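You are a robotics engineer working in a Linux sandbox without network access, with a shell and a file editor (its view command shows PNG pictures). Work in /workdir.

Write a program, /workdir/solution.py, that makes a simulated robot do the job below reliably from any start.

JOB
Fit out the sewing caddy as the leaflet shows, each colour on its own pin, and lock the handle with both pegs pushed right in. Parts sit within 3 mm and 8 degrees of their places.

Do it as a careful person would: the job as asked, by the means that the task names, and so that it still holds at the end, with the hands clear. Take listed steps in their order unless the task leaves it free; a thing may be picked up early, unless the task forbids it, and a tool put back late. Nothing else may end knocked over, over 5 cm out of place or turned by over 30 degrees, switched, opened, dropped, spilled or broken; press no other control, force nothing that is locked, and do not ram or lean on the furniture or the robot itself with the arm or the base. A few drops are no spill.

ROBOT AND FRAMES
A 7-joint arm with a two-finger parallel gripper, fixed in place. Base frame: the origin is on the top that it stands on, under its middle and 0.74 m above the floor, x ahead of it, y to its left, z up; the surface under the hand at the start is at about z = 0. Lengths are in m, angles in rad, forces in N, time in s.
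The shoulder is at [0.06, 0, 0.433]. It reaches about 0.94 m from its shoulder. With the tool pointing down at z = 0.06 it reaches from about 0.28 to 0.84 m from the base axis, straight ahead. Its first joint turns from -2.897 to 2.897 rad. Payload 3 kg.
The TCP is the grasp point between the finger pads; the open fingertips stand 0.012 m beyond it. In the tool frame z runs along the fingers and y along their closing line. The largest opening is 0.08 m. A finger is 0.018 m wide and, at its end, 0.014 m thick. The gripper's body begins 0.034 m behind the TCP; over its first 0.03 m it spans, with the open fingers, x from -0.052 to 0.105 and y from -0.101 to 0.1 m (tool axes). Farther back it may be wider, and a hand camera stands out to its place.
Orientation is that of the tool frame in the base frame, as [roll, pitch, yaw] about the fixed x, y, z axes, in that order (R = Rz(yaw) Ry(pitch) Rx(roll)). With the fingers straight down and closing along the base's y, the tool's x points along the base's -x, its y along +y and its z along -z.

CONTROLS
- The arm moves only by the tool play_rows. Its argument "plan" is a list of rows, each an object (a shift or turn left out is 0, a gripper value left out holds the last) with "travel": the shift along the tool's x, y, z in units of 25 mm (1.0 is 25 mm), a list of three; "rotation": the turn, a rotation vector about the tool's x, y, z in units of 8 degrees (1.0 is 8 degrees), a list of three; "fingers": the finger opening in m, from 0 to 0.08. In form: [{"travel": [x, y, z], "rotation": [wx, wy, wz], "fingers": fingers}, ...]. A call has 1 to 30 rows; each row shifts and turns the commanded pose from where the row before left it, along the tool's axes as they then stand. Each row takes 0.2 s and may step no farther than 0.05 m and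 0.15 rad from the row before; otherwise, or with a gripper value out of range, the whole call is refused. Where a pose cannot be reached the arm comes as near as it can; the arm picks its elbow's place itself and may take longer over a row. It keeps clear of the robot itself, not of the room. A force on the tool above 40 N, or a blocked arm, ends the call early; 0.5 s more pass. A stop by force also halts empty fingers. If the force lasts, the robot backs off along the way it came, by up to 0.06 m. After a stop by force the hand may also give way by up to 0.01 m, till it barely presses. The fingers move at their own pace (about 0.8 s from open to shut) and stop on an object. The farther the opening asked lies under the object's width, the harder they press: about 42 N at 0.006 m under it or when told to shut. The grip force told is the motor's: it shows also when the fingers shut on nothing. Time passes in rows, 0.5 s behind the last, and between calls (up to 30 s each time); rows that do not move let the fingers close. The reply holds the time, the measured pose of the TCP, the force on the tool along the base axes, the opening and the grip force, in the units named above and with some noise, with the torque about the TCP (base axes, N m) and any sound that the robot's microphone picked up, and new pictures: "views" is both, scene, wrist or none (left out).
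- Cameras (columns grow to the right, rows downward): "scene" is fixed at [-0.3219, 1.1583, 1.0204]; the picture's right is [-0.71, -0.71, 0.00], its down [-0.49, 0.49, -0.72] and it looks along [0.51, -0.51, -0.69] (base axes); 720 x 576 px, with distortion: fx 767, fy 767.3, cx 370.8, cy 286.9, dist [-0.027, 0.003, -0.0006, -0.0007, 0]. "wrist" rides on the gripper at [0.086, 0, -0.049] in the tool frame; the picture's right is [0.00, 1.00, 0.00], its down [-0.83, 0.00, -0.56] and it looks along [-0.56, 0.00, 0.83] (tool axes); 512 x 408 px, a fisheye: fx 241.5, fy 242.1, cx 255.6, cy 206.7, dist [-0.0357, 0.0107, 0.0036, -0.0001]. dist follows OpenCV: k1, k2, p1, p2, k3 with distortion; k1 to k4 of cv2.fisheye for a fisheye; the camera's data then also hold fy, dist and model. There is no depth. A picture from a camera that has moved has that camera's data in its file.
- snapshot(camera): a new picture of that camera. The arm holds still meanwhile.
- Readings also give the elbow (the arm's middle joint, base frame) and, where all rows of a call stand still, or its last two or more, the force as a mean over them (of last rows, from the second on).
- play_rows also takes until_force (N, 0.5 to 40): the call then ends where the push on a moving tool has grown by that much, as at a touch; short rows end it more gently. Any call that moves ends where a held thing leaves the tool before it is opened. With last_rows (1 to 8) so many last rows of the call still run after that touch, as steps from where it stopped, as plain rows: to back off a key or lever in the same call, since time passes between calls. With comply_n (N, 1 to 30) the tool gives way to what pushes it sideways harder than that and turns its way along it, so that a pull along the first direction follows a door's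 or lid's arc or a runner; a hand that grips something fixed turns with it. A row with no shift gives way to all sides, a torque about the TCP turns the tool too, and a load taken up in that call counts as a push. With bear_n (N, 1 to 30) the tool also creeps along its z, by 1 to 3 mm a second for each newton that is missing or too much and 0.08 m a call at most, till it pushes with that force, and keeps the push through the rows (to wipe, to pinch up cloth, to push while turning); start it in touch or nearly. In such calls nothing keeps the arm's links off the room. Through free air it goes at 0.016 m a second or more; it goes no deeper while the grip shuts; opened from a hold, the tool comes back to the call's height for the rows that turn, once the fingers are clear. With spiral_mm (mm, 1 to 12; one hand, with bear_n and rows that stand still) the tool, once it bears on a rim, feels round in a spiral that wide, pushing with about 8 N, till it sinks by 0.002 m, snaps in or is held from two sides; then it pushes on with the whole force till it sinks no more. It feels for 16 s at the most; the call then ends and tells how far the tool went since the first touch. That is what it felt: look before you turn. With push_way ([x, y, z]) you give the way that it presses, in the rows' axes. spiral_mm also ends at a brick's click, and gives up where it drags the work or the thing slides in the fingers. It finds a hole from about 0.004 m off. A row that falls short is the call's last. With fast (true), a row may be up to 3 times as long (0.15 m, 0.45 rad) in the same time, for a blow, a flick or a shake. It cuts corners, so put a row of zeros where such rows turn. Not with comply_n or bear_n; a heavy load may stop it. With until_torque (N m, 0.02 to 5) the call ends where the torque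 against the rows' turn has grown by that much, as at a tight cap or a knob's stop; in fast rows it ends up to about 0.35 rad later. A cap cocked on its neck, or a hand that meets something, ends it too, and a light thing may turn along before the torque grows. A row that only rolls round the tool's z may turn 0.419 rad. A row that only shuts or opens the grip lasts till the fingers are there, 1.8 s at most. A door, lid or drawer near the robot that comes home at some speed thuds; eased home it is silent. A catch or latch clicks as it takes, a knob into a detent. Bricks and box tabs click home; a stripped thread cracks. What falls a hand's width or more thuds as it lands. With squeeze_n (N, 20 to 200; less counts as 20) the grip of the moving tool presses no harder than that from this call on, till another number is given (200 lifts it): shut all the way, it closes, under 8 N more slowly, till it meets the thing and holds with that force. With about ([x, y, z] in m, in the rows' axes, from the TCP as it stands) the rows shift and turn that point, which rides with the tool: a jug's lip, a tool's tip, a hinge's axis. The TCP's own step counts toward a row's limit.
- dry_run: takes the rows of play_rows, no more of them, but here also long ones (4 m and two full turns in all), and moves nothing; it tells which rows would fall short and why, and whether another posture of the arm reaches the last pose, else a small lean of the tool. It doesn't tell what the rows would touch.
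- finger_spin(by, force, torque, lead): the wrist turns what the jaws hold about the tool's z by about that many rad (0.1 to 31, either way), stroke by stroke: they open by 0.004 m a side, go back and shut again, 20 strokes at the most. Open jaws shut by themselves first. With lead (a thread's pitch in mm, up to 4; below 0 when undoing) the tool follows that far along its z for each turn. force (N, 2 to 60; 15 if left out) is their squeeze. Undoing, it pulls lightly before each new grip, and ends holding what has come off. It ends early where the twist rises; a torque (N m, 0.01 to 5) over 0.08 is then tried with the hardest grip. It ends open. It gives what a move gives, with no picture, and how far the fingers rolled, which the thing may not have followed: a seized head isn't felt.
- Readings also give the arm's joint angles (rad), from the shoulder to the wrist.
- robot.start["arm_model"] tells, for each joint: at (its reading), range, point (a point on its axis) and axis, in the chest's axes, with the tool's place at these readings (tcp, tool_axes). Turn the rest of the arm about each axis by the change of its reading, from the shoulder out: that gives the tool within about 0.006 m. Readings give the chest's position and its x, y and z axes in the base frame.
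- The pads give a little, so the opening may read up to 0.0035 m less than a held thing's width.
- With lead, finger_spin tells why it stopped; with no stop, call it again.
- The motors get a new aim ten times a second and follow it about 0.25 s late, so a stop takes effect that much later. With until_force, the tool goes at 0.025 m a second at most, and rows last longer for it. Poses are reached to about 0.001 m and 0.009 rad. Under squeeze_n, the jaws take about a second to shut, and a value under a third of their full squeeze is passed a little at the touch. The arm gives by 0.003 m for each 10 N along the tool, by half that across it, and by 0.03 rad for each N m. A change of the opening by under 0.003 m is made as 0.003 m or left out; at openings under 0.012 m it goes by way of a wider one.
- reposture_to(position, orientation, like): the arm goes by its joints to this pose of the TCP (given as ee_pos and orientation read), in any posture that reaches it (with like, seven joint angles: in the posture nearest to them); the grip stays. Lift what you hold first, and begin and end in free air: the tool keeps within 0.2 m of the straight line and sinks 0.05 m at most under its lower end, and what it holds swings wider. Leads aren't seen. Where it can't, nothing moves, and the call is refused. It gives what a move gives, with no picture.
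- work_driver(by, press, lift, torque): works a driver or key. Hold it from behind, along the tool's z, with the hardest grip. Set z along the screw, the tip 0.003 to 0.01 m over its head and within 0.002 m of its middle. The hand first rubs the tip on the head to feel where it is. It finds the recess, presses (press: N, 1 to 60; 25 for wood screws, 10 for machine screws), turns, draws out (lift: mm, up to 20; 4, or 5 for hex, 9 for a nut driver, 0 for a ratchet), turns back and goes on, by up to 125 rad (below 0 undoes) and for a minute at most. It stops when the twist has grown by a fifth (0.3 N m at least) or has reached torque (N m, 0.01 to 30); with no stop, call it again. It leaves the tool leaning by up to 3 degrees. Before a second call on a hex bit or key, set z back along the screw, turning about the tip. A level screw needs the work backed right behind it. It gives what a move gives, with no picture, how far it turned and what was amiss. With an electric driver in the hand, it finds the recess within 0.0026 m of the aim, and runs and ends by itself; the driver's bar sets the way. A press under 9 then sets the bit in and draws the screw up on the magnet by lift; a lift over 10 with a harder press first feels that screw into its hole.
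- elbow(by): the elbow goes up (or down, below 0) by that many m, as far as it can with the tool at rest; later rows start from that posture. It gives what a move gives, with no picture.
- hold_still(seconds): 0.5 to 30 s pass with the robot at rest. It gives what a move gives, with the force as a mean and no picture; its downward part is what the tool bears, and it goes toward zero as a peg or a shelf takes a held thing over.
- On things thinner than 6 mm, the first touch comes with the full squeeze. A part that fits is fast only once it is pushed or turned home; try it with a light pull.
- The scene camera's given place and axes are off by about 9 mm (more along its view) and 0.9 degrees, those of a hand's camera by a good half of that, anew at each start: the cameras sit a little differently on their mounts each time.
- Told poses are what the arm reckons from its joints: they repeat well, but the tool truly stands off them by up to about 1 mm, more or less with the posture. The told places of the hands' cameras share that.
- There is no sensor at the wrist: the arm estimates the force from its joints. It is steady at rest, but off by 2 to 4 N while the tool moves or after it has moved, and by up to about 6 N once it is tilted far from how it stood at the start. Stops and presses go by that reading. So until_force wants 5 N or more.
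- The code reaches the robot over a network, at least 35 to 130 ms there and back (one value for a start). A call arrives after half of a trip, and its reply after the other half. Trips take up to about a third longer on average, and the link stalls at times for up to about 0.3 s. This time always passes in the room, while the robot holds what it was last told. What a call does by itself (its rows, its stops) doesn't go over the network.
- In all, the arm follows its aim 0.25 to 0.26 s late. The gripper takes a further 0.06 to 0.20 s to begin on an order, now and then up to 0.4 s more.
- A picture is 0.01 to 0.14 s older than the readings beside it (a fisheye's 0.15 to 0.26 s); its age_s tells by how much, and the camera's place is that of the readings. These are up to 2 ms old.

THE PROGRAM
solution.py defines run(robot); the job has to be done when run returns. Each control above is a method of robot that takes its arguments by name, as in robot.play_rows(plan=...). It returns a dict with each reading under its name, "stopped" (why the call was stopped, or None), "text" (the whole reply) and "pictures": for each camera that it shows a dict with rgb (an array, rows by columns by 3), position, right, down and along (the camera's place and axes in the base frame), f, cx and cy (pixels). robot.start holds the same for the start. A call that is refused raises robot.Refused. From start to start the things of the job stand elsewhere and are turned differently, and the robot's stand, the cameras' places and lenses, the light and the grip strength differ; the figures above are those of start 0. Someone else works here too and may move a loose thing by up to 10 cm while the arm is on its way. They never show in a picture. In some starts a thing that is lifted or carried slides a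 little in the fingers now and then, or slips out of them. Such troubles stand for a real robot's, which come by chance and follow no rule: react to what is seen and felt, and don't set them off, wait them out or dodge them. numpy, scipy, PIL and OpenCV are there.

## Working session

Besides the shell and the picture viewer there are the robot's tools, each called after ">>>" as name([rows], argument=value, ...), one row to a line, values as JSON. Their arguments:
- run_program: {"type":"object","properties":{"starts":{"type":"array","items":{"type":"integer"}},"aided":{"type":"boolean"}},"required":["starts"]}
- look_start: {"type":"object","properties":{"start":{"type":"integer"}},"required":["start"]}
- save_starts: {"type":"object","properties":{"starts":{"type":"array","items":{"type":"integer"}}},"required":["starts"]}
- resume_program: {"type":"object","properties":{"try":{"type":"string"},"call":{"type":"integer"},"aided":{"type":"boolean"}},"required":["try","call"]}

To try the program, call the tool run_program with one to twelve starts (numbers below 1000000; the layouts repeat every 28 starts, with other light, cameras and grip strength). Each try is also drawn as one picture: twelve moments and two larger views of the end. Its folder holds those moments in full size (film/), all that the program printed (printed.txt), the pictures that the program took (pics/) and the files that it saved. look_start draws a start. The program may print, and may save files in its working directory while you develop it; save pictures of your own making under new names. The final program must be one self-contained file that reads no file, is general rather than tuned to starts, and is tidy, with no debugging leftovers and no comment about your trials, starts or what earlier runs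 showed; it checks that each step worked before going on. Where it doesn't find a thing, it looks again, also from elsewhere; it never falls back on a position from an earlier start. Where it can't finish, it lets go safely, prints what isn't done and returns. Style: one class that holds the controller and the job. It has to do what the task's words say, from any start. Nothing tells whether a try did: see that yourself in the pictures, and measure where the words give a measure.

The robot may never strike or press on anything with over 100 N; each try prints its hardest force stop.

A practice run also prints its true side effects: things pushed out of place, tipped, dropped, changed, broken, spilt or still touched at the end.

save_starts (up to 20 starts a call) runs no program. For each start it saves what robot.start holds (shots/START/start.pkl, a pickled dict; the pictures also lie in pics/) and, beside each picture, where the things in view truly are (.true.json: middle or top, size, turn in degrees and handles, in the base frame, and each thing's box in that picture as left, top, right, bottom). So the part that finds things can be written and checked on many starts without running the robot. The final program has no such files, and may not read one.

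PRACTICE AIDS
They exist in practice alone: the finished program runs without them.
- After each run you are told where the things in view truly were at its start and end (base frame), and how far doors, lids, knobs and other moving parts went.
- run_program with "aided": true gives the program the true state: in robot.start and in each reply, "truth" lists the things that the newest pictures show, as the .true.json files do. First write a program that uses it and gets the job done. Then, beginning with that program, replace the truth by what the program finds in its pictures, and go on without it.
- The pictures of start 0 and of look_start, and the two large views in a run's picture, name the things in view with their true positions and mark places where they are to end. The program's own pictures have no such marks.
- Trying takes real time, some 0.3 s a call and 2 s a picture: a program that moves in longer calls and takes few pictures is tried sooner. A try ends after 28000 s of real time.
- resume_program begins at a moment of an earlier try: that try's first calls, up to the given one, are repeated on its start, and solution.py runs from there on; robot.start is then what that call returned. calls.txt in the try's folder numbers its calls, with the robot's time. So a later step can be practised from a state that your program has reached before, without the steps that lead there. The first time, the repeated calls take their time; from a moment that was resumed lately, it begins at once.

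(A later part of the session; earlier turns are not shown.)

```bash
cd /workdir/dev; wc -l src/*; cat src/70_job.py
```

```text
    30 src/00_head.py
   250 src/10_geometry.py
    48 src/12_colour.py
    60 src/15_consts.py
   192 src/20_models.py
   246 src/30_arm.py
   108 src/40_fit.py
   288 src/42_find.py
    97 src/45_look.py
   196 src/50_plan.py
   156 src/60_hand.py
   127 src/70_job.py
  1798 total
    # ------------------------------------------------------------ the job

    def make_way(self, part):
        """Moves off the one loose part that keeps the hand from this one or from its seat, or else the caddy."""
        ends = np.array([where[:3, 3] + height * UP for where in (part.pose, self.caddy.pose @ part.seat)
                         for height in (0.03, 0.1)])
        loose = [other for other in self.loose_parts() if other is not part]
        for other in sorted(loose, key=lambda other: distance(other.shape, other.pose, ends, 0.5).min())[:4]:
            with self.in_thought():
                other.pose = None
                plan = self.best_plan(part)
            if plan := plan and self.plan(other, self.shifting(other, plan.pick.where @ plan.hold.pose)):
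                self.take(other, plan)
                self.set_down(other, plan.errand)
                other.berth = BERTH
                return self.search(other)
        part.sure = False
        cost, step = self.best_shove(part)
        require(np.isfinite(cost), f"there is no way to grasp the {part.name}")
        self.shove(step)

    def make_room(self):
        """Pushes the empty caddy aside if the hand would have too little room for a peg in the end."""
        with self.in_thought():
            self.leaflet.berth = BERTH
            cramped = np.isinf(self.peg_efforts(self.seating_effort)).any()
            cost, step = self.best_shove() if cramped else (np.inf, None)
        if cost < HOPELESS:
            self.shove(step)
        return True

    def advance(self, part):
        """Does the next thing that the part needs."""
        started = (self.off_seat(part) < (3 * MM, part.entry - (2 if part.mark else 5) * MM, 10 * DEG)).all()
        if started and (part.presses < 2 or part.shape is PEG):
            self.press(part)
        elif plan := self.best_plan(part):
            self.take(part, plan)
            if not plan.errand.entry:
                return self.set_down(part, plan.errand)
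            self.insert(part)
        else:
            return self.make_way(part)
        self.check_seat(part)

    def recover(self):
        """Gets the hand free after a mishap. What it holds is put down in a free spot, or else straight below."""
        for part in self.in_hand():
            with suppress(RuntimeError):
                self.set_down(part, *self.shifting(part))
        for part in self.in_hand():
            self.feel(shift(z=-self.tool[2, 3]) @ self.aim, 4 * MM, 6)
            self.release(part)
            part.last, part.lost = part.pose, True
        if self.tool[2, 3] < 0.15:
            self.grip(self.opening + PLAY)
            self.feel(self.aim @ shift(z=-RETREAT), 4 * MM, 15)

    def persist(self, step, *arguments):
        """Repeats a step till it tells that it is done, starting afresh after each mishap."""
        self.mishaps, troubled = [], False
        for _ in range(ATTEMPTS):
            try:
                if troubled:
                    self.recover()
                troubled = False
                if step(*arguments):
                    return
            except RuntimeError as mishap:
                print(f"Trying again: {mishap}.")
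                self.mishaps, troubled = self.mishaps + [self.tool], True
        raise RuntimeError("no attempt is left")

    def install(self, part):
        """Takes a part one step nearer to its seat, once all that was lost is found; tells whether it is home."""
        part.berth = 0
        for other in self.parts:
            if other.lost or other is part and not part.sure:
                self.search(other)
        if not self.is_home(part):
            self.advance(part)
        if part.sure and self.is_home(part):
            part.fitted = inverse(self.caddy.pose) @ part.pose
        return part.fitted is not None

    def inspect(self):
        """Looks the caddy over from all sides, and marks the parts that no longer sit right."""
        self.grip(0.08)
        views = self.look_round(apply(self.caddy.pose, (0, 0, 0.04)), 0.26)
        require(len(views) > 1, "the hand cannot get round the caddy")
        self.check_caddy(views)
        for part in [part for part in self.parts if part.fitted is not None]:
            if self.fit_seated(part, views) < SEEN / 2 or not self.is_home(part, leeway=2):
                part.last, part.fitted, part.sure = part.pose, None, False
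        return True

    def fit_out(self, parts):
        """Installs these parts in their order, and sees to it that they have stayed in place."""
        for looked_over in (False, True):
            if looked_over:
                self.persist(self.inspect)
            for part in parts:
                if part.fitted is None:
                    self.persist(self.install, part)

    def retire(self):
        """Lets go of what is still held, where it is safe, and lifts the hand clear."""
        self.recover()
        self.feel(shift(z=max(0.2 - self.tool[2, 3], 0.02)) @ self.aim, 5 * MM, 15)

    def run(self):
        """Does the job. The handle goes on only once all that lies under it has been looked over."""
        try:
            self.persist(self.survey)
            self.persist(self.make_room)
            self.fit_out(self.parts[:-3])
            self.fit_out(self.parts)
        except RuntimeError as mishap:
            print(f"Giving up: {mishap}.")
        with suppress(RuntimeError):
            self.retire()
        left = [part.name for part in self.parts if part.fitted is None]
        print(f"Not fitted: {', '.join(left)}." if left else "The caddy is fitted out and its handle locked.")


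def run(robot):
    CaddyFitter(robot).run()
```

```bash
cd /workdir/dev; sed -n 150,300p ../runs/054_start1000/trace.txt | cut -c1-200 | grep -v "plan handle cpu" ; cat src/50_plan.py
```

```text
    found s45 cpu 1
      handle 0.50 err[-14.3  -5.    0.1] tilt 92/92 dyaw -0.3
  make_way handle #230 t1031 s46
    shove_cost [82.1  0.   0. ] inf cpu 1
    shove_cost [ 0.  36.7  0. ] 13.7 cpu 34
    shove_cost [-1.8  0.   0. ] inf cpu 0
    shove_cost [-0.  -3.9  0. ] inf cpu 0
  shove [ 0.  36.7  0. ] #230 t1031 [ -40.1 -157.     8.7   -0.1    0.1    0.5] s47
    caddy err[-0.6 -1.6 -0.9] tilt 0/0 dyaw -0.5 s48
   -> [ -39.7 -123.     8.6   -0.1    0.     0.6]
  -> False cpu 209
== handle #250 t1114 s49
  search handle #250 t1114 s50
    found s51 cpu 1
      handle 0.50 err[-14.2  -4.9  -0.2] tilt 93/92 dyaw -0.4
  make_way handle #260 t1142 s52
    shove_cost [80.7  0.   0. ] inf cpu 0
    shove_cost [0.  4.1 0. ] inf cpu 0
    shove_cost [-2.  0.  0.] inf cpu 0
    shove_cost [ -0.  -39.5   0. ] 16.4 cpu 33
  shove [ -0.  -39.5   0. ] #260 t1142 [ -39.7 -123.     8.6   -0.1    0.     0.6] s53
    caddy err[-0.  -1.3 -0.7] tilt 0/0 dyaw 0.1 s54
   -> [ -39.2 -160.4    8.9   -0.1    0.     1.2]
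  -> False cpu 205
== handle #280 t1224 s55
  search handle #280 t1224 s56
    found s57 cpu 1
      handle 0.50 err[-14.3  -5.    0. ] tilt 93/92 dyaw -0.3
  make_way handle #290 t1251 s58
    shove_cost [79.7  0.   0. ] inf cpu 0
    shove_cost [ 0.  41.7  0. ] 13.8 cpu 32
    shove_cost [-1.2  0.   0. ] inf cpu 0
    shove_cost [-0.  -2.2  0. ] inf cpu 0
  shove [ 0.  41.7  0. ] #290 t1251 [ -39.2 -160.4    8.9   -0.1    0.     1.2] s59
    caddy err[-0.8 -0.6 -0.9] tilt 0/0 dyaw 0.2 s60
   -> [ -39.5 -122.     8.6   -0.1    0.     1.3]
  -> False cpu 196
== handle #310 t1334 s61
  search handle #310 t1334 s62
    found s63 cpu 1
      handle 0.50 err[-14.5  -5.1   0. ] tilt 92/92 dyaw -0.3
  make_way handle #320 t1361 s64
    shove_cost [79.8  0.   0. ] inf cpu 0
    shove_cost [0.  4.1 0. ] inf cpu 0
    shove_cost [-2.1  0.   0. ] inf cpu 0
    shove_cost [ -0.  -41.4   0. ] 16.3 cpu 31
  shove [ -0.  -41.4   0. ] #320 t1361 [ -39.5 -122.     8.6   -0.1    0.     1.3] s65
    caddy err[-0.3 -1.  -1. ] tilt 0/0 dyaw -0.4 s66
   -> [ -37.9 -158.7    8.6   -0.2    0.     1.7]
  -> False cpu 196
== handle #340 t1443 s67
  search handle #340 t1443 s68
    found s69 cpu 1
      handle 0.49 err[-14.3  -5.    0. ] tilt 92/92 dyaw -0.3
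  make_way handle #350 t1470 s70
    shove_cost [79.2  0.   0. ] inf cpu 0
    shove_cost [ 0.  42.1  0. ] 14.1 cpu 31
    shove_cost [-3.2  0.   0. ] inf cpu 0
    shove_cost [-0. -6.  0.] inf cpu 0
  shove [ 0.  42.1  0. ] #350 t1470 [ -37.9 -158.7    8.6   -0.2    0.     1.7] s71
    caddy err[ 0.1 -1.6 -0.9] tilt 0/0 dyaw -0.3 s72
   -> [ -39.3 -121.1    8.6   -0.1    0.     1.8]
  -> False cpu 194
== handle #370 t1554 s73
  search handle #370 t1554 s74
    found s75 cpu 1
      handle 0.50 err[-14.3  -5.    0.1] tilt 92/92 dyaw -0.3
  make_way handle #380 t1581 s76
    shove_cost [78.9  0.   0. ] 24.3 cpu 34
    shove_cost [0.  3.9 0. ] inf cpu 0
    shove_cost [-2.1  0.   0. ] inf cpu 0
    shove_cost [ -0.  -43.1   0. ] 16.6 cpu 33
  shove [ -0.  -43.1   0. ] #380 t1581 [ -39.3 -121.1    8.6   -0.1    0.     1.8] s77
    caddy err[ 0.2 -1.2 -0.7] tilt 0/0 dyaw -0.5 s78
   -> [ -37.4 -160.4    8.9   -0.2    0.     1.7]
  -> False cpu 231
== handle #400 t1663 s79
  search handle #400 t1663 s80
    found s81 cpu 1
      handle 0.50 err[-14.3  -4.9   0.1] tilt 93/92 dyaw -0.3
  take handle #410 t1690 s82
    track handle  0.58 err[-2.3 -1.6  0. ] tilt 92/92 dyaw -0.2 s83
      #416 play_rows  ['out of reach, approached as far as the arm can'] F [-1.3, 0.1, 2.0]
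    LOSE handle cannot be got at #416 t1732 s84
  recover #416 t1732
END #419 t1743 cpu 2526 rss 1026
    # ------------------------------------------------------------ planning

    @contextmanager
    def in_thought(self):
        """Whatever is changed in the things meanwhile is only supposed."""
        kept = [dict(vars(item)) for item in self.things]
        yield
        for item, state in zip(self.things, kept):
            vars(item).update(state)

    def ways(self, part, places, paths, opening, extra=0):
        """The best few of the hand's paths to these places, the cheapest first."""
        cost, joints = self.rate(np.stack(paths, 1), opening, part)
        cost = cost + extra
        return [Way(cost[k], places[k], paths[0][k], joints[k], opening) for k in np.argsort(cost)[:8]]

    @staticmethod
    def holds_for(part):
        return part.holds + part.rescues * int(part.pose[2, 2] < 0.95)

    def best_pick(self, part, hold):
        """The best way to take the part with this hold; where room is short, with less play and finer turns.

        A divider may be rocked a little in its rests, which lets the hand lean off what is near.
        """
        def way_to(turns, play, extra):
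            places = (part.pose @ turns[:, None] @ part.alike @ hold.rock).reshape(-1, 4, 4)
            goals = places @ hold.pose
            paths = [*(goals @ shift(z=-HOVER * share) for share in (1, 0.5, 0.2)), shift(z=0.04) @ goals, goals]
            if hold.play and not part.mark:
                extra = np.where(places[:, 2, 2] > part.pose[2, 2], extra, np.inf)
            return self.ways(part, places, paths, hold.width + hold.play + play, extra)[0]

        if "divider" in part.name and part.pose[2, 2] >= 0.95:
            return way_to(ROCKS, 2 * PLAY, np.arange(6) > 1)
        way = way_to(FINE_SPINS[:1], PLAY, 0)
        return way if np.isfinite(way.cost) else way_to(FINE_SPINS[:3 if part.mark else 1], PLAY / 2, 3)

    def placings(self, part, hold, errand):
        """The best ways to bring the part to one of an errand's places, coming along its z or from above."""
        goals = errand.places @ hold.pose
        backs = [errand.places @ shift(z=errand.entry * share) @ hold.pose for share in (1, 0.5)]
        first = errand.places @ shift(z=errand.entry + 12 * MM) @ hold.pose if errand.entry else shift(z=0.02) @ goals
        paths = [first, *backs, shift(z=0.04) @ first, goals @ shift(z=-RETREAT), goals]
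        return self.ways(part, errand.places, paths, hold.width + 5 * MM, errand.extra)

    def plan(self, part, errands):
        """The hold and the errand that together cost least, or None."""
        holds, picks, best = self.holds_for(part), {}, Plan(np.inf, None, None, None)
        tilts = [hold.cost + tilt_cost(part.pose @ part.alike @ hold.rock @ hold.pose).min() for hold in holds]
        floors = [(tilt + errand.cost + tilt_cost(errand.places @ hold.pose).min(), k, errand)
                  for k, (tilt, hold) in enumerate(zip(tilts, holds)) for errand in errands
                  if not (hold.rough and errand.entry)]
        for floor, k, errand in sorted(floors, key=lambda row: row[0]):
            if floor + 0.3 >= best.cost:
                break
            hold = holds[k]
            if k not in picks:
                picks[k] = self.best_pick(part, hold)
            cost = hold.cost + picks[k].cost + errand.cost
            if cost < best.cost:
                cost += self.placings(part, hold, errand)[0].cost
                best = min(best, Plan(cost, hold, picks[k], errand), key=lambda plan: plan.cost)
        return best if best.hold else None

    def seating(self, part):
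        """The errand of bringing the part to its seat. A peg stops short, for the hand to clear the handle."""
        short = 10 * MM * (part.shape is PEG)
        return Errand(0, self.caddy.pose @ part.seat @ shift(z=short) @ part.alike[:len(SPINS)], part.entry - short)

    def free_spots(self, part, turns, hand=None):
        """Poses on the mat, first those where the part is most clear of things and of a hand at this pose."""
        spots = (self.mat.pose @ SPOTS[:, None] @ turns).reshape(-1, 4, 4)
        points = apply(spots, part.points[::len(part.points) // 60])
        points = np.hstack([points, points * (1, 1, 0) + 40 * MM * UP])
        reach = norm((spots[:, :3, 3] - self.pivots[0])[:, :2], axis=1)
        way = norm(spots[:, :3, 3] - (self.tool if part.held else part.pose)[:3, 3], axis=1)
        cost = np.where(self.on_mat(points).all(1), (reach - 0.5) ** 2 / 2 + way / 16, np.inf)
        for other in self.obstacles() + [thing("hand", PALM, hand)] * (hand is not None):
            if other is not part and other is not self.mat and other is not self.table:
                ample = 0.04 if other is self.rests or other is self.leaflet and not part.mark else 0.14
                room = distance(other.shape, other.pose, points, ample).min(1)
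                cost += np.where(room > 6 * MM, (1 - room / ample) ** 2 * ample, np.inf)
        return spots[[k for k in np.argsort(cost)[::3] if np.isfinite(cost[k])]]

    def regrasp_costs(self, part, places):
        """How hard it is, from each of these places on the mat, to take the part with a hold that suits its seat."""
        seats, costs = self.seating(part).places, []
        tilts = np.array([tilt_cost(places[0] @ part.alike @ hold.pose) + tilt_cost(seats @ hold.pose).min()
                          for hold in part.holds])
        for k, variant in np.argwhere(tilts < tilts.min() + 0.01):
            if part.holds[k].cost < 3:
                goals = places @ part.alike[variant] @ part.holds[k].pose
                paths = np.stack([goals @ shift(z=-HOVER), goals], 1)
                costs.append(self.rate(paths, part.holds[k].width + PLAY, part)[0])
        return np.min(costs, 0)

    def shifting(self, part, hand=None):
        """Errands of putting the part down in a free spot: upright or on its side, or nearly so."""
        tipping = np.arctan2(part.points[:, 0].max(), part.shape.middle[2])
        stands = [(0, 0), (1.5, 0.3 * tipping), (3.5, 0.55 * tipping), (5, 90 * DEG), (7, 106 * DEG)]
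        stands = [(0, 90 * DEG), (2, 128 * DEG)] if part.shape is PEG else stands if part.mark else stands[:1]
        spots = self.free_spots(part, SPINS[:1] if part.mark else SPINS[:12:2], hand)[:12]
        turns, errands = SPINS[::6] if part.mark else HALF_TURNS, []
        for k in range(0, len(spots), 3):
            frames, extra = (spots[k:k + 3, None] @ SPINS[::2 if part.mark else len(SPINS)]).reshape(-1, 4, 4), 0
            for cost, tilt in stands:
                places = frames @ shift(z=-apply(turn("y", tilt), part.points)[:, 2].min()) @ turn("y", tilt)
                if tilt == 90 * DEG:
                    extra = self.regrasp_costs(part, places).repeat(len(turns))
                places = (places[:, None] @ turns).reshape(-1, 4, 4)
                errands.append(Errand(7 + cost + k / 2 + 8 * part.shifts, places, 0, extra))
        return errands + self.relaying(part)

    def relaying(self, part):
        """The errand, for a fallen long part, of laying it where it can be raised: a divider on the caddy's rim."""
        if part.mark or (self.tool @ part.pose if part.held else part.pose)[2, 2] >= 0.95:
            return []
        if part.shape is HANDLE:
            places = self.free_spots(part, SPINS[::2] @ at(0, 62.5, 7.8, "x", 90))[:60]
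        else:
            places = self.caddy.pose @ [at(x, y, 53, "z", yaw) @ turn("x", 90 * DEG) for x, y, yaw in LEDGES]
            places = places[self.least_distance(apply(places, part.points), 0.01, part) > -1 * MM]
        if not len(places):
            return []
        costs, seats = [], self.seating(part).places
        for hold, variant in product(part.rescues, part.alike):
            goals = places @ variant @ hold.rock @ hold.pose
            if tilt_cost(goals[0]) + (tilt := tilt_cost(seats @ hold.pose).min()) < 5.5:
                paths = np.stack([goals @ shift(z=-HOVER), goals], 1)
                costs.append(hold.cost + tilt + self.rate(paths, hold.width + hold.play + PLAY, part)[0])
        extra = np.min(costs, 0).repeat(2)
        return [Errand(7 + 8 * part.shifts, (places[:, None] @ HALF_TURNS).reshape(-1, 4, 4), 0, extra)]

    @staticmethod
    def cheapest(holds, way):
        """The least cost of any of the holds together with the way that goes with it."""
        least = np.inf
        for hold in holds:
            if hold.cost < least:
                least = min(least, hold.cost + way(hold).cost)
        return least

    def seating_effort(self, part):
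        holds, errand = [hold for hold in part.holds + part.rescues if not hold.rough], self.seating(part)
        return self.cheapest(holds, lambda hold: self.placings(part, hold, errand)[0])

    def effort(self, part):
        """The least cost of taking the part, with any hold, plus the least of seating it, with any other."""
        if part.pose is None:
            return self.seating_effort(part)
        return self.seating_effort(part) + self.cheapest(self.holds_for(part), lambda hold: self.best_pick(part, hold))

    def best_plan(self, part):
        """Straight to the seat if that is easy; else a stop on the mat, for a better hold, is weighed too."""
        plan = self.plan(part, [self.seating(part)])
        if part.shifts < 4 and (plan.cost > 7 if plan else np.isfinite(self.effort(part))):
            plan = self.plan(part, [self.seating(part), *self.shifting(part)])
        return plan

    def shoving(self, step):
        """The best way for the parted fingertips to come up to the caddy's wall, to push it by this step."""
        wall = shift(*-unit(step) * CADDY_OUTSIDE + 35 * MM * UP) @ turn("z", np.arctan2(step[1], step[0]))
        tips = np.array([at(-14, aside, 0) @ turn("y", lean) for aside in (0, 52, -52) for lean in LEANS])
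        goals = (self.caddy.pose @ wall @ tips[:, None] @ HALF_TURNS @ FLIP @ shift(z=-12 * MM)).reshape(-1, 4, 4)
        paths = [goals @ shift(z=-HOVER * share) for share in (1, 0.5, 0)]
        return self.ways(None, goals, paths, 0.04, 2 * (tips[:, 1, 3] != 0).repeat(2))[0]

    def peg_efforts(self, effort):
        """The efforts for the pegs that are still out, as they will be once everything else is in."""
        with self.in_thought():
            for part in self.parts[:-2]:
                part.fitted = part.seat
            self.follow_caddy()
            return [effort(peg) for peg in self.pegs if peg.fitted is None]

    def shove_cost(self, step, part):
        """How hard it is to push the caddy by this step, and after that to fit the part, if any, and the pegs."""
        cost = self.shoving(step).cost if norm(step) > 8 * MM else np.inf
        with self.in_thought():
            self.caddy.pose = self.caddy.pose @ shift(*step)
            self.follow_caddy()
            footprint = apply(self.caddy.pose, skin(CADDY, 8 * MM)) * (1, 1, 0) + 14 * MM * UP
            around = [self.rests, self.leaflet, *self.loose_parts()]
            if np.isinf(cost) or any(distance(other.shape, other.pose, footprint).min() < 0 for other in around):
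                return np.inf
            cost += self.effort(part) if part else 0
            return cost + np.minimum(self.peg_efforts(self.effort), HOPELESS).sum() if np.isfinite(cost) else cost

    def best_shove(self, part=None):
        """The least cost and the step of a push at one of the caddy's walls, as far as the caddy may be moved."""
        ways, done = SPINS[::6, :3, 0], self.caddy.shoved
        lengths = np.sqrt(np.maximum((ways @ done) ** 2 - done @ done + FARTHEST_SHOVE ** 2, 0)) - ways @ done
        steps = ways * np.maximum(lengths, 0)[:, None]
        return min(((self.shove_cost(step, part), step) for step in steps), key=lambda pair: pair[0])
```

```bash
cd /workdir/dev; cat src/00_head.py src/15_consts.py src/20_models.py
```

```text
"""Fits out the sewing caddy.

Every thing is modelled as boxes and turned pieces. The models are found in the pictures by
colour and outline, fitted to the edges there, and used to pick grasps that clear the rest.
"""
from collections import namedtuple
from contextlib import contextmanager, suppress
from itertools import product
from types import SimpleNamespace

import cv2
import numpy as np
from numpy.linalg import norm
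from scipy.spatial.transform import Rotation

MM = 0.001
DEG = np.pi / 180
UP = np.array([0.0, 0.0, 1.0])

Shape = namedtuple("Shape", "boxes cones lathes drums colours middle radius")
# A hold is the tool's pose in a part's frame. The closing jaws move the part by `rock` and open wider by
# `play` for that. A rough hold is good for shifting the part, but not for seating it.
Hold = namedtuple("Hold", "cost pose width rock play rough", defaults=[np.eye(4), 0, False])
Exit = namedtuple("Exit", "level cost pose joints")
Way = namedtuple("Way", "cost where first joints opening")
# An errand brings a part to any one of its places, the last `entry` of the way along the part's z.
Errand = namedtuple("Errand", "cost places entry extra", defaults=[0, 0])
Plan = namedtuple("Plan", "cost hold pick errand")


# ---------------------------------------------------------------- settings

def slack(across, up, tilt, spin):
    """How far a fit may move a thing (mm and degrees), along and about the axes that it is told in."""
    return np.array([across * MM, across * MM, up * MM, tilt * DEG, tilt * DEG, spin * DEG])


SIDES = (1, -1)
SPINS = np.array([turn("z", angle) for angle in np.arange(0, 360, 15) * DEG])
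FINE_SPINS = np.array([turn("z", angle * DEG) for angle in (0, 5, -5)])
HALF_TURNS = SPINS[::12]
FLIP = turn("x", np.pi)

# Moving: a row's units, the arm's give for each newton, its build, and the levels and sidesteps of its detours.
ROW = np.repeat([25 * MM, 8 * DEG], 3)
GIVE = 0.3 * MM
STRETCHED_ELBOW, TWISTED_ARM = 0.47, 1.5
WRIST_RADIUS, ELBOW_RADIUS = 0.062, 0.085
FOREARM = [(0, -0.04), (0, 0.02), (0, 0.078), (0.25, 0), (0.22, 0.06), (0.5, 0.01)]
HUB = np.array([0.4, 0, 0])
HIGH_POSTURE = np.array([np.nan, -0.4, 0, 2.6, 0, 0.95, np.nan])
DETOURS = list(product(np.arange(0.09, 0.37, 0.03), np.array([(0, 0), (0.05, 0), (0, 0.05), (0, 0.12), (0.15, 0)])))
ROOM = 22 * MM

# Seeing: the grids that are searched, the agreement at which a thing counts as found, and the slack of the fits.
GAMMA = 1.6
GAZE = shift(0.086, 0, -0.048) @ turn("y", -20 * DEG)
DISC = 1.15 * np.array([(x, y, 0) for x, y in product(np.linspace(-1, 1, 21), repeat=2) if np.hypot(x, y) < 1.01])
SQUARE = np.array(list(product(range(-3, 4), range(-3, 4), [0]))) * MM
CUBE = np.array(list(product(range(-3, 4), range(-3, 4), (-1.5, 0, 1.5)))) * MM
CELL = 6 * MM
GROUND = np.arange(-0.4, 1.2, CELL), np.arange(-1.1, 1.1, CELL)
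ATTITUDES = [UP, -UP, *SPINS[:, :3, 0], *(SPINS[::3] @ turn("y", 35 * DEG))[:, :3, 2]]
SEEN, SURE = 0.22, 0.42
FIXED = slack(1e-3, 1e-3, 1e-3, 1e-3)
LOOSE = slack(3, 1.5, 10, 10)
RESTING = slack(1, 0.3, 0.3, 1)
STEADY = slack(1.5, 0.3, 0.15, 0.5)
IN_HAND = np.array([0.1 * MM, 0.4 * MM, 0.1 * MM, 0.3 * DEG, 1.5 * DEG, 0.3 * DEG])

# What is looked at on the mat (mm), from how far (mm), from which side and how far off the vertical (degrees).
TOUR = [((-280, -130), 270, 0, 25), ((-260, -150), 250, -90, 20), ((-30, -140), 240, 180, 20),
        ((0, -140), 250, -90, 20), ((0, -140), 240, 70, 12), ((30, -140), 240, 0, 20), ((200, -270), 250, 135, 10),
        ((290, -100), 260, 180, 25), ((290, -90), 260, -90, 20), ((340, -110), 230, 60, 15)]
OUTSKIRTS = np.array([(480, -60, 20), (60, -380, 20), (-260, -380, 20), (0, -140, 20), (400, 150, 20)]) * MM
TOUR_OPENINGS = [0.08, 0.08, 0.05, 0.03, 0.015, 0.065, 0.08, 0.08, 0.08, 0.08]

# Handling: room for the fingers, the tried leans and spots, and the offsets for feeling into a seat.
ATTEMPTS = 12
PLAY = 7 * MM
HOVER, RETREAT, BERTH = 65 * MM, 40 * MM, 10 * MM
LEANS = np.union1d(np.arange(-140, 141, 10), [-135, -45, 45, 135]) * DEG
ROCKS = np.array([shift(z=4 * MM) @ turn("x", angle * DEG) @ shift(z=-4 * MM) for angle in (0, 6.5, -6.5)])
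SPOTS = np.array([shift(x * MM, y * MM, 9 * MM) for x in range(-320, 321, 20) for y in range(-225, 40, 20)])
FARTHEST_SHOVE = 45 * MM
HOPELESS = 50
SWIRL = np.array([(np.cos(0.8 * k), np.sin(0.8 * k)) for k in range(24)]) * np.linspace(0.3, 1.8, 24)[:, None] * MM
PROBES = np.array([(0, 0), (0, 0), (1.3, 0), (-1.3, 0), (0, 1.2), (0, -1.2), (2.6, 0), (-2.6, 0)]) * MM


# ---------------------------------------------------------------- the things (sizes in mm)

PINS = dict(red=-102, orange=-64, yellow=-19, green=19, blue=64, purple=102)
FLOOR = 20

CADDY = solid(
    box(-126, 126, -81, 81, 10, FLOOR, "felt"),
    *[box(-135, 135, 81 * s, 90 * s, 10, 50, "walnut") for s in SIDES],
    *[box(126 * s, 135 * s, -81, 81, 10, 50, "walnut") for s in SIDES],
    *[box(120.5 * s, 126 * s, 3.4 * t, 8 * t, FLOOR, 47.5, "walnut") for s in SIDES for t in SIDES],
    *[box(x + 3.4 * t, x + 8 * t, 75.5 * s, 81 * s, FLOOR, 47.5, "walnut")
      for x in (-42, 42) for s in SIDES for t in SIDES],
    *[box(146 * s, 151 * s, -13.5, 13.5, 11, 49.5, "brass") for s in SIDES],
    *[box(135 * s, 146 * s, 8.4 * t, 13.5 * t, 11, 49.5, "brass") for s in SIDES for t in SIDES],
    *[lathe([(2.5, FLOOR), (2.5, 51.5, "brass"), (1.8, 54.5, "brass"), (0, 54.5, "brass")], x, 43)
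      for x in PINS.values()],
    lathe([(28, FLOOR), (28, 28.5, "wood"), (24, 28.5, "wood"), (24, FLOOR, "wood")], -82, -42),
    lathe([(16.2, FLOOR), (16.2, 40, "wood"), (11.3, 40, "wood"), (11.3, FLOOR, "wood")], -18, -42),
    lathe([(12, FLOOR), (12, 46, "wood"), (6.4, 46, "wood")], 21, -42),
    lathe([(6.4, 46), (4.7, 58, "wood"), (0, 58, "wood")], 21, -42),
    lathe([(13, FLOOR), (13, 50, "wood"), (2, 50, "wood")], 83, -42),
    lathe([(2, 50), (2, 66, "brass"), (0, 66, "brass")], 83, -42))
CADDY_OUTSIDE, CADDY_INSIDE = np.array([135, 90, 50]) * MM, np.array([126, 81]) * MM
LONG_DIVIDER = solid(
    box(-38.6, 38.6, -3, 3, 0, 36, "wood"),
    *[box(45.4 * s, 125.5 * s, -3, 3, 0, 36, "wood") for s in SIDES],
    *[box(38.6 * s, 45.4 * s, -3, 3, 0, 18, "wood") for s in SIDES])
CROSS_DIVIDER = solid(
    box(-80.5, 80.5, -3, 3, 18, 36, "wood"), *[box(3.4 * s, 80.5 * s, -3, 3, 0, 18, "wood") for s in SIDES])
HANDLE = solid(
    box(-145.2, 145.2, -7.5, 7.5, 111, 125, "walnut"),
    *[box(135.5 * s, 145.5 * s, -7.8, 7.8, 0, 111, "walnut") for s in SIDES])
REELS = {colour: solid(lathe([
    (3.3, 8), (3.3, 0, "hollow"), (14.5, 0, "wood"), (14.5, 3.5, "wood"), (13.6, 3.5, "wood"), (13.6, 48.5, colour),
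    (14.5, 48.5, "wood"), (14.5, 52, "wood"), (3.3, 52, "wood"), (3.3, 44, "hollow")])) for colour in PINS}
PINCUSHION = solid(lathe([
    (0, 0), (23, 0, "wood"), (23, 37, "wood"), (22, 37, "wood"),
    *[(22 * np.cos(a), 37 + 20 * np.sin(a), "velvet") for a in np.arange(15, 91, 15) * DEG]]))
THIMBLE = solid(lathe([
    (0, 15), (7.2, 15, "steel"), (7.2, 0, "steel"), (10.1, 0, "shine"), (9.4, 17, "shine"), (8.2, 20.9, "shine"),
    (0.1, 21.2, "shine"), (0, 23, "shine")]))
NEEDLE_CASE = solid(lathe([
    (0, 0), (10, 0, "black"), (10, 51.5, "black"), (11, 51.5, "brass"), (11, 67, "brass"), (7, 74, "brass"),
    (0, 74, "brass")]))
BOBBIN = solid(lathe([(2.7, 0), (10.5, 0, "pink"), (10.5, 12, "pink"), (2.7, 12, "pink"), (2.7, 0, "hollow")]))
PEG = solid(lathe([(0, 0), (1.9, 0, "wood"), (3.9, 3, "wood"), (3.9, 24, "wood")]),
            lathe([(3.9, 24), (9, 24, "cream"), (9, 40, "cream"), (0, 40, "cream")]))

# Where a divider can lie on the caddy's rim, its top edge standing out: x, y and the turn of its pose.
LEDGES = [(x, -67.5 * s, 90 - 90 * s) for x in (0, 48, -48) for s in SIDES] + [(112.5 * s, 0, 90 * s) for s in SIDES]

MAT_TOP = 9
MAT = solid(box(-360, 360, -259.5, 259.5, 5, MAT_TOP - 0.3, "wood"), box(-352, 352, -251.5, 251.5, 8, MAT_TOP, "mat"))
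TABLE = solid(box(-1200, 1200, -1200, 1200, -50, 0, "table"), box(-360, 360, -259.5, 259.5, -50, 6, "table"),
              box(-1200, 1200, 275, 400, 0, 900, "paper"), box(740, 900, -1200, 275, 0, 900, "paper"))
RESTS = solid(
    *[box(224 * s, 242 * s, -218, -192, MAT_TOP, 17, "wood") for s in SIDES],
    *[box(224 * s, 242 * s, 7 * t - 205, 13.3 * t - 205, 17, 20, "wood") for s in SIDES for t in SIDES],
    *[box(206 * s, 217 * s, -213, -197, MAT_TOP, 22, "wood") for s in SIDES],
    *[box(x - 7, x + 7, 7, 24, MAT_TOP, 17, "wood") for x in (-93, 93)],
    *[box(x - 8.5, x + 8.5, y - 7, y + 7, MAT_TOP, 17, "wood") for x in (-215, -275) for y in (-100, 12)],
    *[box(-352, -324, y - 12, y + 12, MAT_TOP, 27, "wood") for y in (-230, 51)],
    *[box(340 + 11.5 * s, 340 + 17 * s, -6.5, 27.5, MAT_TOP, 25, "wood") for s in SIDES],
    *[box(323, 357, 10.5 + 11.5 * s, 10.5 + 17 * s, MAT_TOP, 25, "wood") for s in SIDES])
WORKPLACE = solid(box(-480, 725, -520, 250, -50, 200, "wood"))
LEAFLET = solid(box(-210, 210, 0, 3, 0, 297, "paper"), box(-210, 210, 3, 80, 0, 160, "paper"))
LEAFLET_ON_MAT = shift(0, 62.6 * MM, 15 * MM) @ turn("x", -30.8 * DEG)
PEDESTAL = solid(box(-300, 147, -130, 217, 67, 102, "black"), lathe([(100, 102), (100, 520, "paper")], 50, 0))

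PAD_LINES = np.array([[(8.8, 1.5, 9.4), (8.8, 7, 9.4)], [(8.8, 9.4, 8), (8.8, 9.4, -5)],
                      [(-6.9, 6, -6.6), (-6.9, 1.5, -6.6)]])
PAD_NORMALS = np.repeat([(0, 0, 1), (0, 1, 0), (-1, 0, 0), (0, 0, 1), (0, -1, 0), (-1, 0, 0)], 8, 0) * MM
BODY = solid(box(-22, 22, -103, 103, -108, -32, "paper"))
PALM = solid(
    box(-20, 20, -94, 94, -45, -34, "paper"), box(-20, 20, -101, 101, -108, -45, "paper"),
    box(-52, -20, -17, 17, -80, -43, "black"),
    box(76, 108, -13, 13, -80, -48, "black"), box(20, 90, -10, 10, -96, -72, "black"),
    lathe([(44, -158), (44, -108, "paper")]), lathe([(36, -150), (36, -112, "paper"), (0, -112, "paper")], -37, -37))


def fingers(opening):
    y = opening / 2 / MM
    return solid(*[box(-x, x, (y + inner) * s, (y + outer) * s, z0, z1, "black") for s in SIDES
                   for x, inner, outer, z0, z1 in ((9, 0, 14, -6, 12), (10, 7, 20, -16, -6), (10.5, 12, 26, -34, -16))])


def pad_edges(opening):
    """Points and directions of the pads' tips, outer edges and far top edges, as the hand's camera sees them."""
    ends = PAD_LINES * MM + (0, opening / 2, 0)
    ends = np.vstack([ends, ends * (1, -1, 1)])
    ways = ends[:, 1:] - ends[:, :1]
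    return (ends[:, :1] + spread(8, 1) * ways).reshape(-1, 3), unit(ways[:, 0]).repeat(8, 0)


def thing(name, shape, where=None, mark=None, **more):
    return SimpleNamespace(name=name, shape=shape, pose=where, mark=mark, held=False, berth=0, **more)


def at(x, y, z, axis="z", angle=0):
    return shift(x * MM, y * MM, z * MM) @ turn(axis, angle * DEG)


def grasp(point, lean, back):
    """The tool's pose over a frame: leaning about the closing line, y, and staying so many mm back."""
    return point @ turn("y", lean * DEG) @ FLIP @ shift(z=-back * MM)


def peg_rescues():
    """Holds for a peg that is hard to get at: by its pin, askew on its head, or by its ends as a jaw sweeps it in."""
    holds = [Hold(3, grasp(at(0, 0, 11), lean, 7), 7.8 * MM) for lean in range(-180, 180, 15)]
    for skew, lean, s in product((18, -18, 33, -33), range(-30, 31, 15), SIDES):
        over = grasp(at(0, 0, 32, "x", skew), 90 * s + lean, 7 + abs(lean) / 15)
        holds.append(Hold(5 + abs(skew) / 20, over, 23 * MM, rough=True))
    holds += [Hold(7, grasp(at(0, 0, 33), 90 * s, 11.5), 18 * MM, rough=True) for s in SIDES]
    offsets = [(5, 0), (8.5, 0), (8, 5), (8, -5)]
    for skew, sweep, s, (back, aside) in product((0, 12, -12), (0, 16, -16), SIDES, offsets):
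        over = grasp(at(aside, 0, 20, "x", 90 * s) @ turn("z", skew * DEG), 0, back)
        holds.append(Hold(3 + abs(skew) / 6 + abs(sweep) / 8 + abs(aside) / 5, over, 40 * MM,
                          at(0, 0, sweep), 2 * abs(sweep) * MM, rough=True))
    return holds


def handle_rescues():
    """Holds for a handle that has fallen over: by an arm."""
    return [Hold(3 + back / 5, grasp(at(140.5 * s, 0, z, "z", 90), lean * t, back), 10 * MM, rough=True)
            for s, t, z, back, lean in product(SIDES, SIDES, (80, 45), (3, 8, 11), range(40, 151, 10))]


def divider_rescues(inner, outer):
    """Holds for a divider that has fallen over, so many mm from its middle.

    It is pinched across its width. Or, where a finger can get under its top edge, it is rocked up by the
    closing jaws till it lies flat between them; but not near an end, where it would swivel away.
    """
    holds = []
    for x, s, t, back, rock, lean in product(inner, SIDES, SIDES, (0, 4), (20, 32, 42), (0, 20, -20)):
        lift = 33 * np.tan(rock * DEG)
        holds.append(Hold(1.5 + x / 40 + back / 2, grasp(at(x * t, 0, 35), lean, back), 6 * MM,
                          at(0, 0, 35, "x", rock * s) @ at(0, -lift * s, -35), 2 * lift * MM))
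    for x, s, t, back, skew in product(inner + outer, SIDES, SIDES, (6, 10, 12), (0, 12, -12, 18, -18, 24, -24)):
        over = grasp(at(x * t, 0, 18, "x", 90 * s + skew), 0, back - 0.3 * abs(skew))
        holds.append(Hold(x / 80 + back / 4 + abs(skew) / 10, over, 36 * MM))
    return holds


def kit():
    """The parts in the leaflet's order.

    A mark is the colour that a small part is known by, and how high on the part that is; a long
    part has a rest on the mat instead. A seat is the part's pose in the caddy, the entry how far
    back along its z it is clear of that. A hold, the best first, is a point (x, z) of the part,
    how far the TCP stays behind that point, and the hand's roll about the part's x. Rescues are
    further holds for a part that does not stand upright.
    """
    def part(name, shape, seat, entry, width, holds, mark=None, rest=None, flips=False, rescues=()):
        alike, middle = SPINS if mark else HALF_TURNS, shape.middle
        holds = [Hold(0.4 * rank, at(x, 0, z, "x", roll) @ turn("y", lean) @ FLIP @ shift(z=-back * MM),
                      (width + 5 * bool(roll)) * MM)
                 for rank, (x, z, back, roll) in enumerate(holds) for lean in LEANS]
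        if mark and shape is not PEG:
            holds += [Hold(3, shift(*middle) @ turn("x", 90 * DEG * s) @ shift(z=-back * MM), 2 * middle[2])
                      for s in SIDES for back in (5, 8.5)]
        points = skin(shape, 6 * MM)
        return thing(
            name, shape, mark=mark, rest=rest, seat=seat, entry=entry * MM, holds=holds, points=points,
            rescues=list(rescues), ends=middle + np.outer(SIDES, (0 if mark else points[:, 0].max(), 0, 0)),
            alike=np.vstack([alike, shift(*2 * middle) @ FLIP @ alike]) if flips else alike,
            last=None, sure=False, lost=False, fitted=None, shifts=0, tries=0, presses=0)

    return [
        part("long divider", LONG_DIVIDER, at(0, 0, FLOOR), 30, 6,
             [(x, 35, back, 0) for back in (0, 3) for x in (0, 22, -22, 62, -62, 95, -95)],
             rest=at(0, 15.5, MAT_TOP), rescues=divider_rescues((20, 60), (100, 116))),
        *[part("cross divider", CROSS_DIVIDER, at(42 * s, 0, FLOOR, "z", 90), 30, 6,
               [(x * t, 33, 0, 0) for x in (18, 60) for t in SIDES],
               rest=at(30 * s - 245, -44.5, MAT_TOP, "z", 90), rescues=divider_rescues((20, 40), (60, 72)))
          for s in SIDES],
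        *[part(f"{colour} reel", REELS[colour], at(x, 43, FLOOR), 34.5, 29,
               [(0, 42, 0, 0), (0, 44, 4, 0), (0, 44, 8, 0)], (colour, 26), flips=True) for colour, x in PINS.items()],
        part("pincushion", PINCUSHION, at(-82, -42, FLOOR), 8.5, 46, [(0, 32, 4, 0), (0, 34, 8, 0)], ("velvet", 45)),
        part("thimble", THIMBLE, at(21, -42, 46), 12, 20, [(0, 11, 4, 0), (0, 12, 7, 0), (0, 11, 9, 0)], ("shine", 12)),
        part("needle case", NEEDLE_CASE, at(-18, -42, FLOOR), 20, 22,
             [(0, 60, 0, 0), (0, 60, 6, 0), (0, 60, 9, 0), (0, 30, 8, 0)], ("brass", 62)),
        part("bobbin", BOBBIN, at(83, -42, 50), 16, 21, [(0, 6, 8, 0), (0, 8, 8.5, 0)], ("pink", 6), flips=True),
        part("handle", HANDLE, at(0, 0, 16), 33.5, 16,
             [(70, 118, 0, 0), (0, 118, 0, 0), *[(0, 118, 0, 40 * s) for s in SIDES]],
             rest=at(-338, -89.5, MAT_TOP, "z", 90), rescues=handle_rescues()),
        *[part("peg", PEG, at(127 * s, 0, 36, "y", 90 * s), 24, 18,
               [(0, z, back, 0) for z, back in ((38, 5), (38, 7.5), (41, 5), (41, 7.5), (40, 9.5))], ("cream", 32),
               rest=at(200 * s, -203.5, 28, "y", 90 * s), rescues=peg_rescues()) for s in SIDES]]
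```

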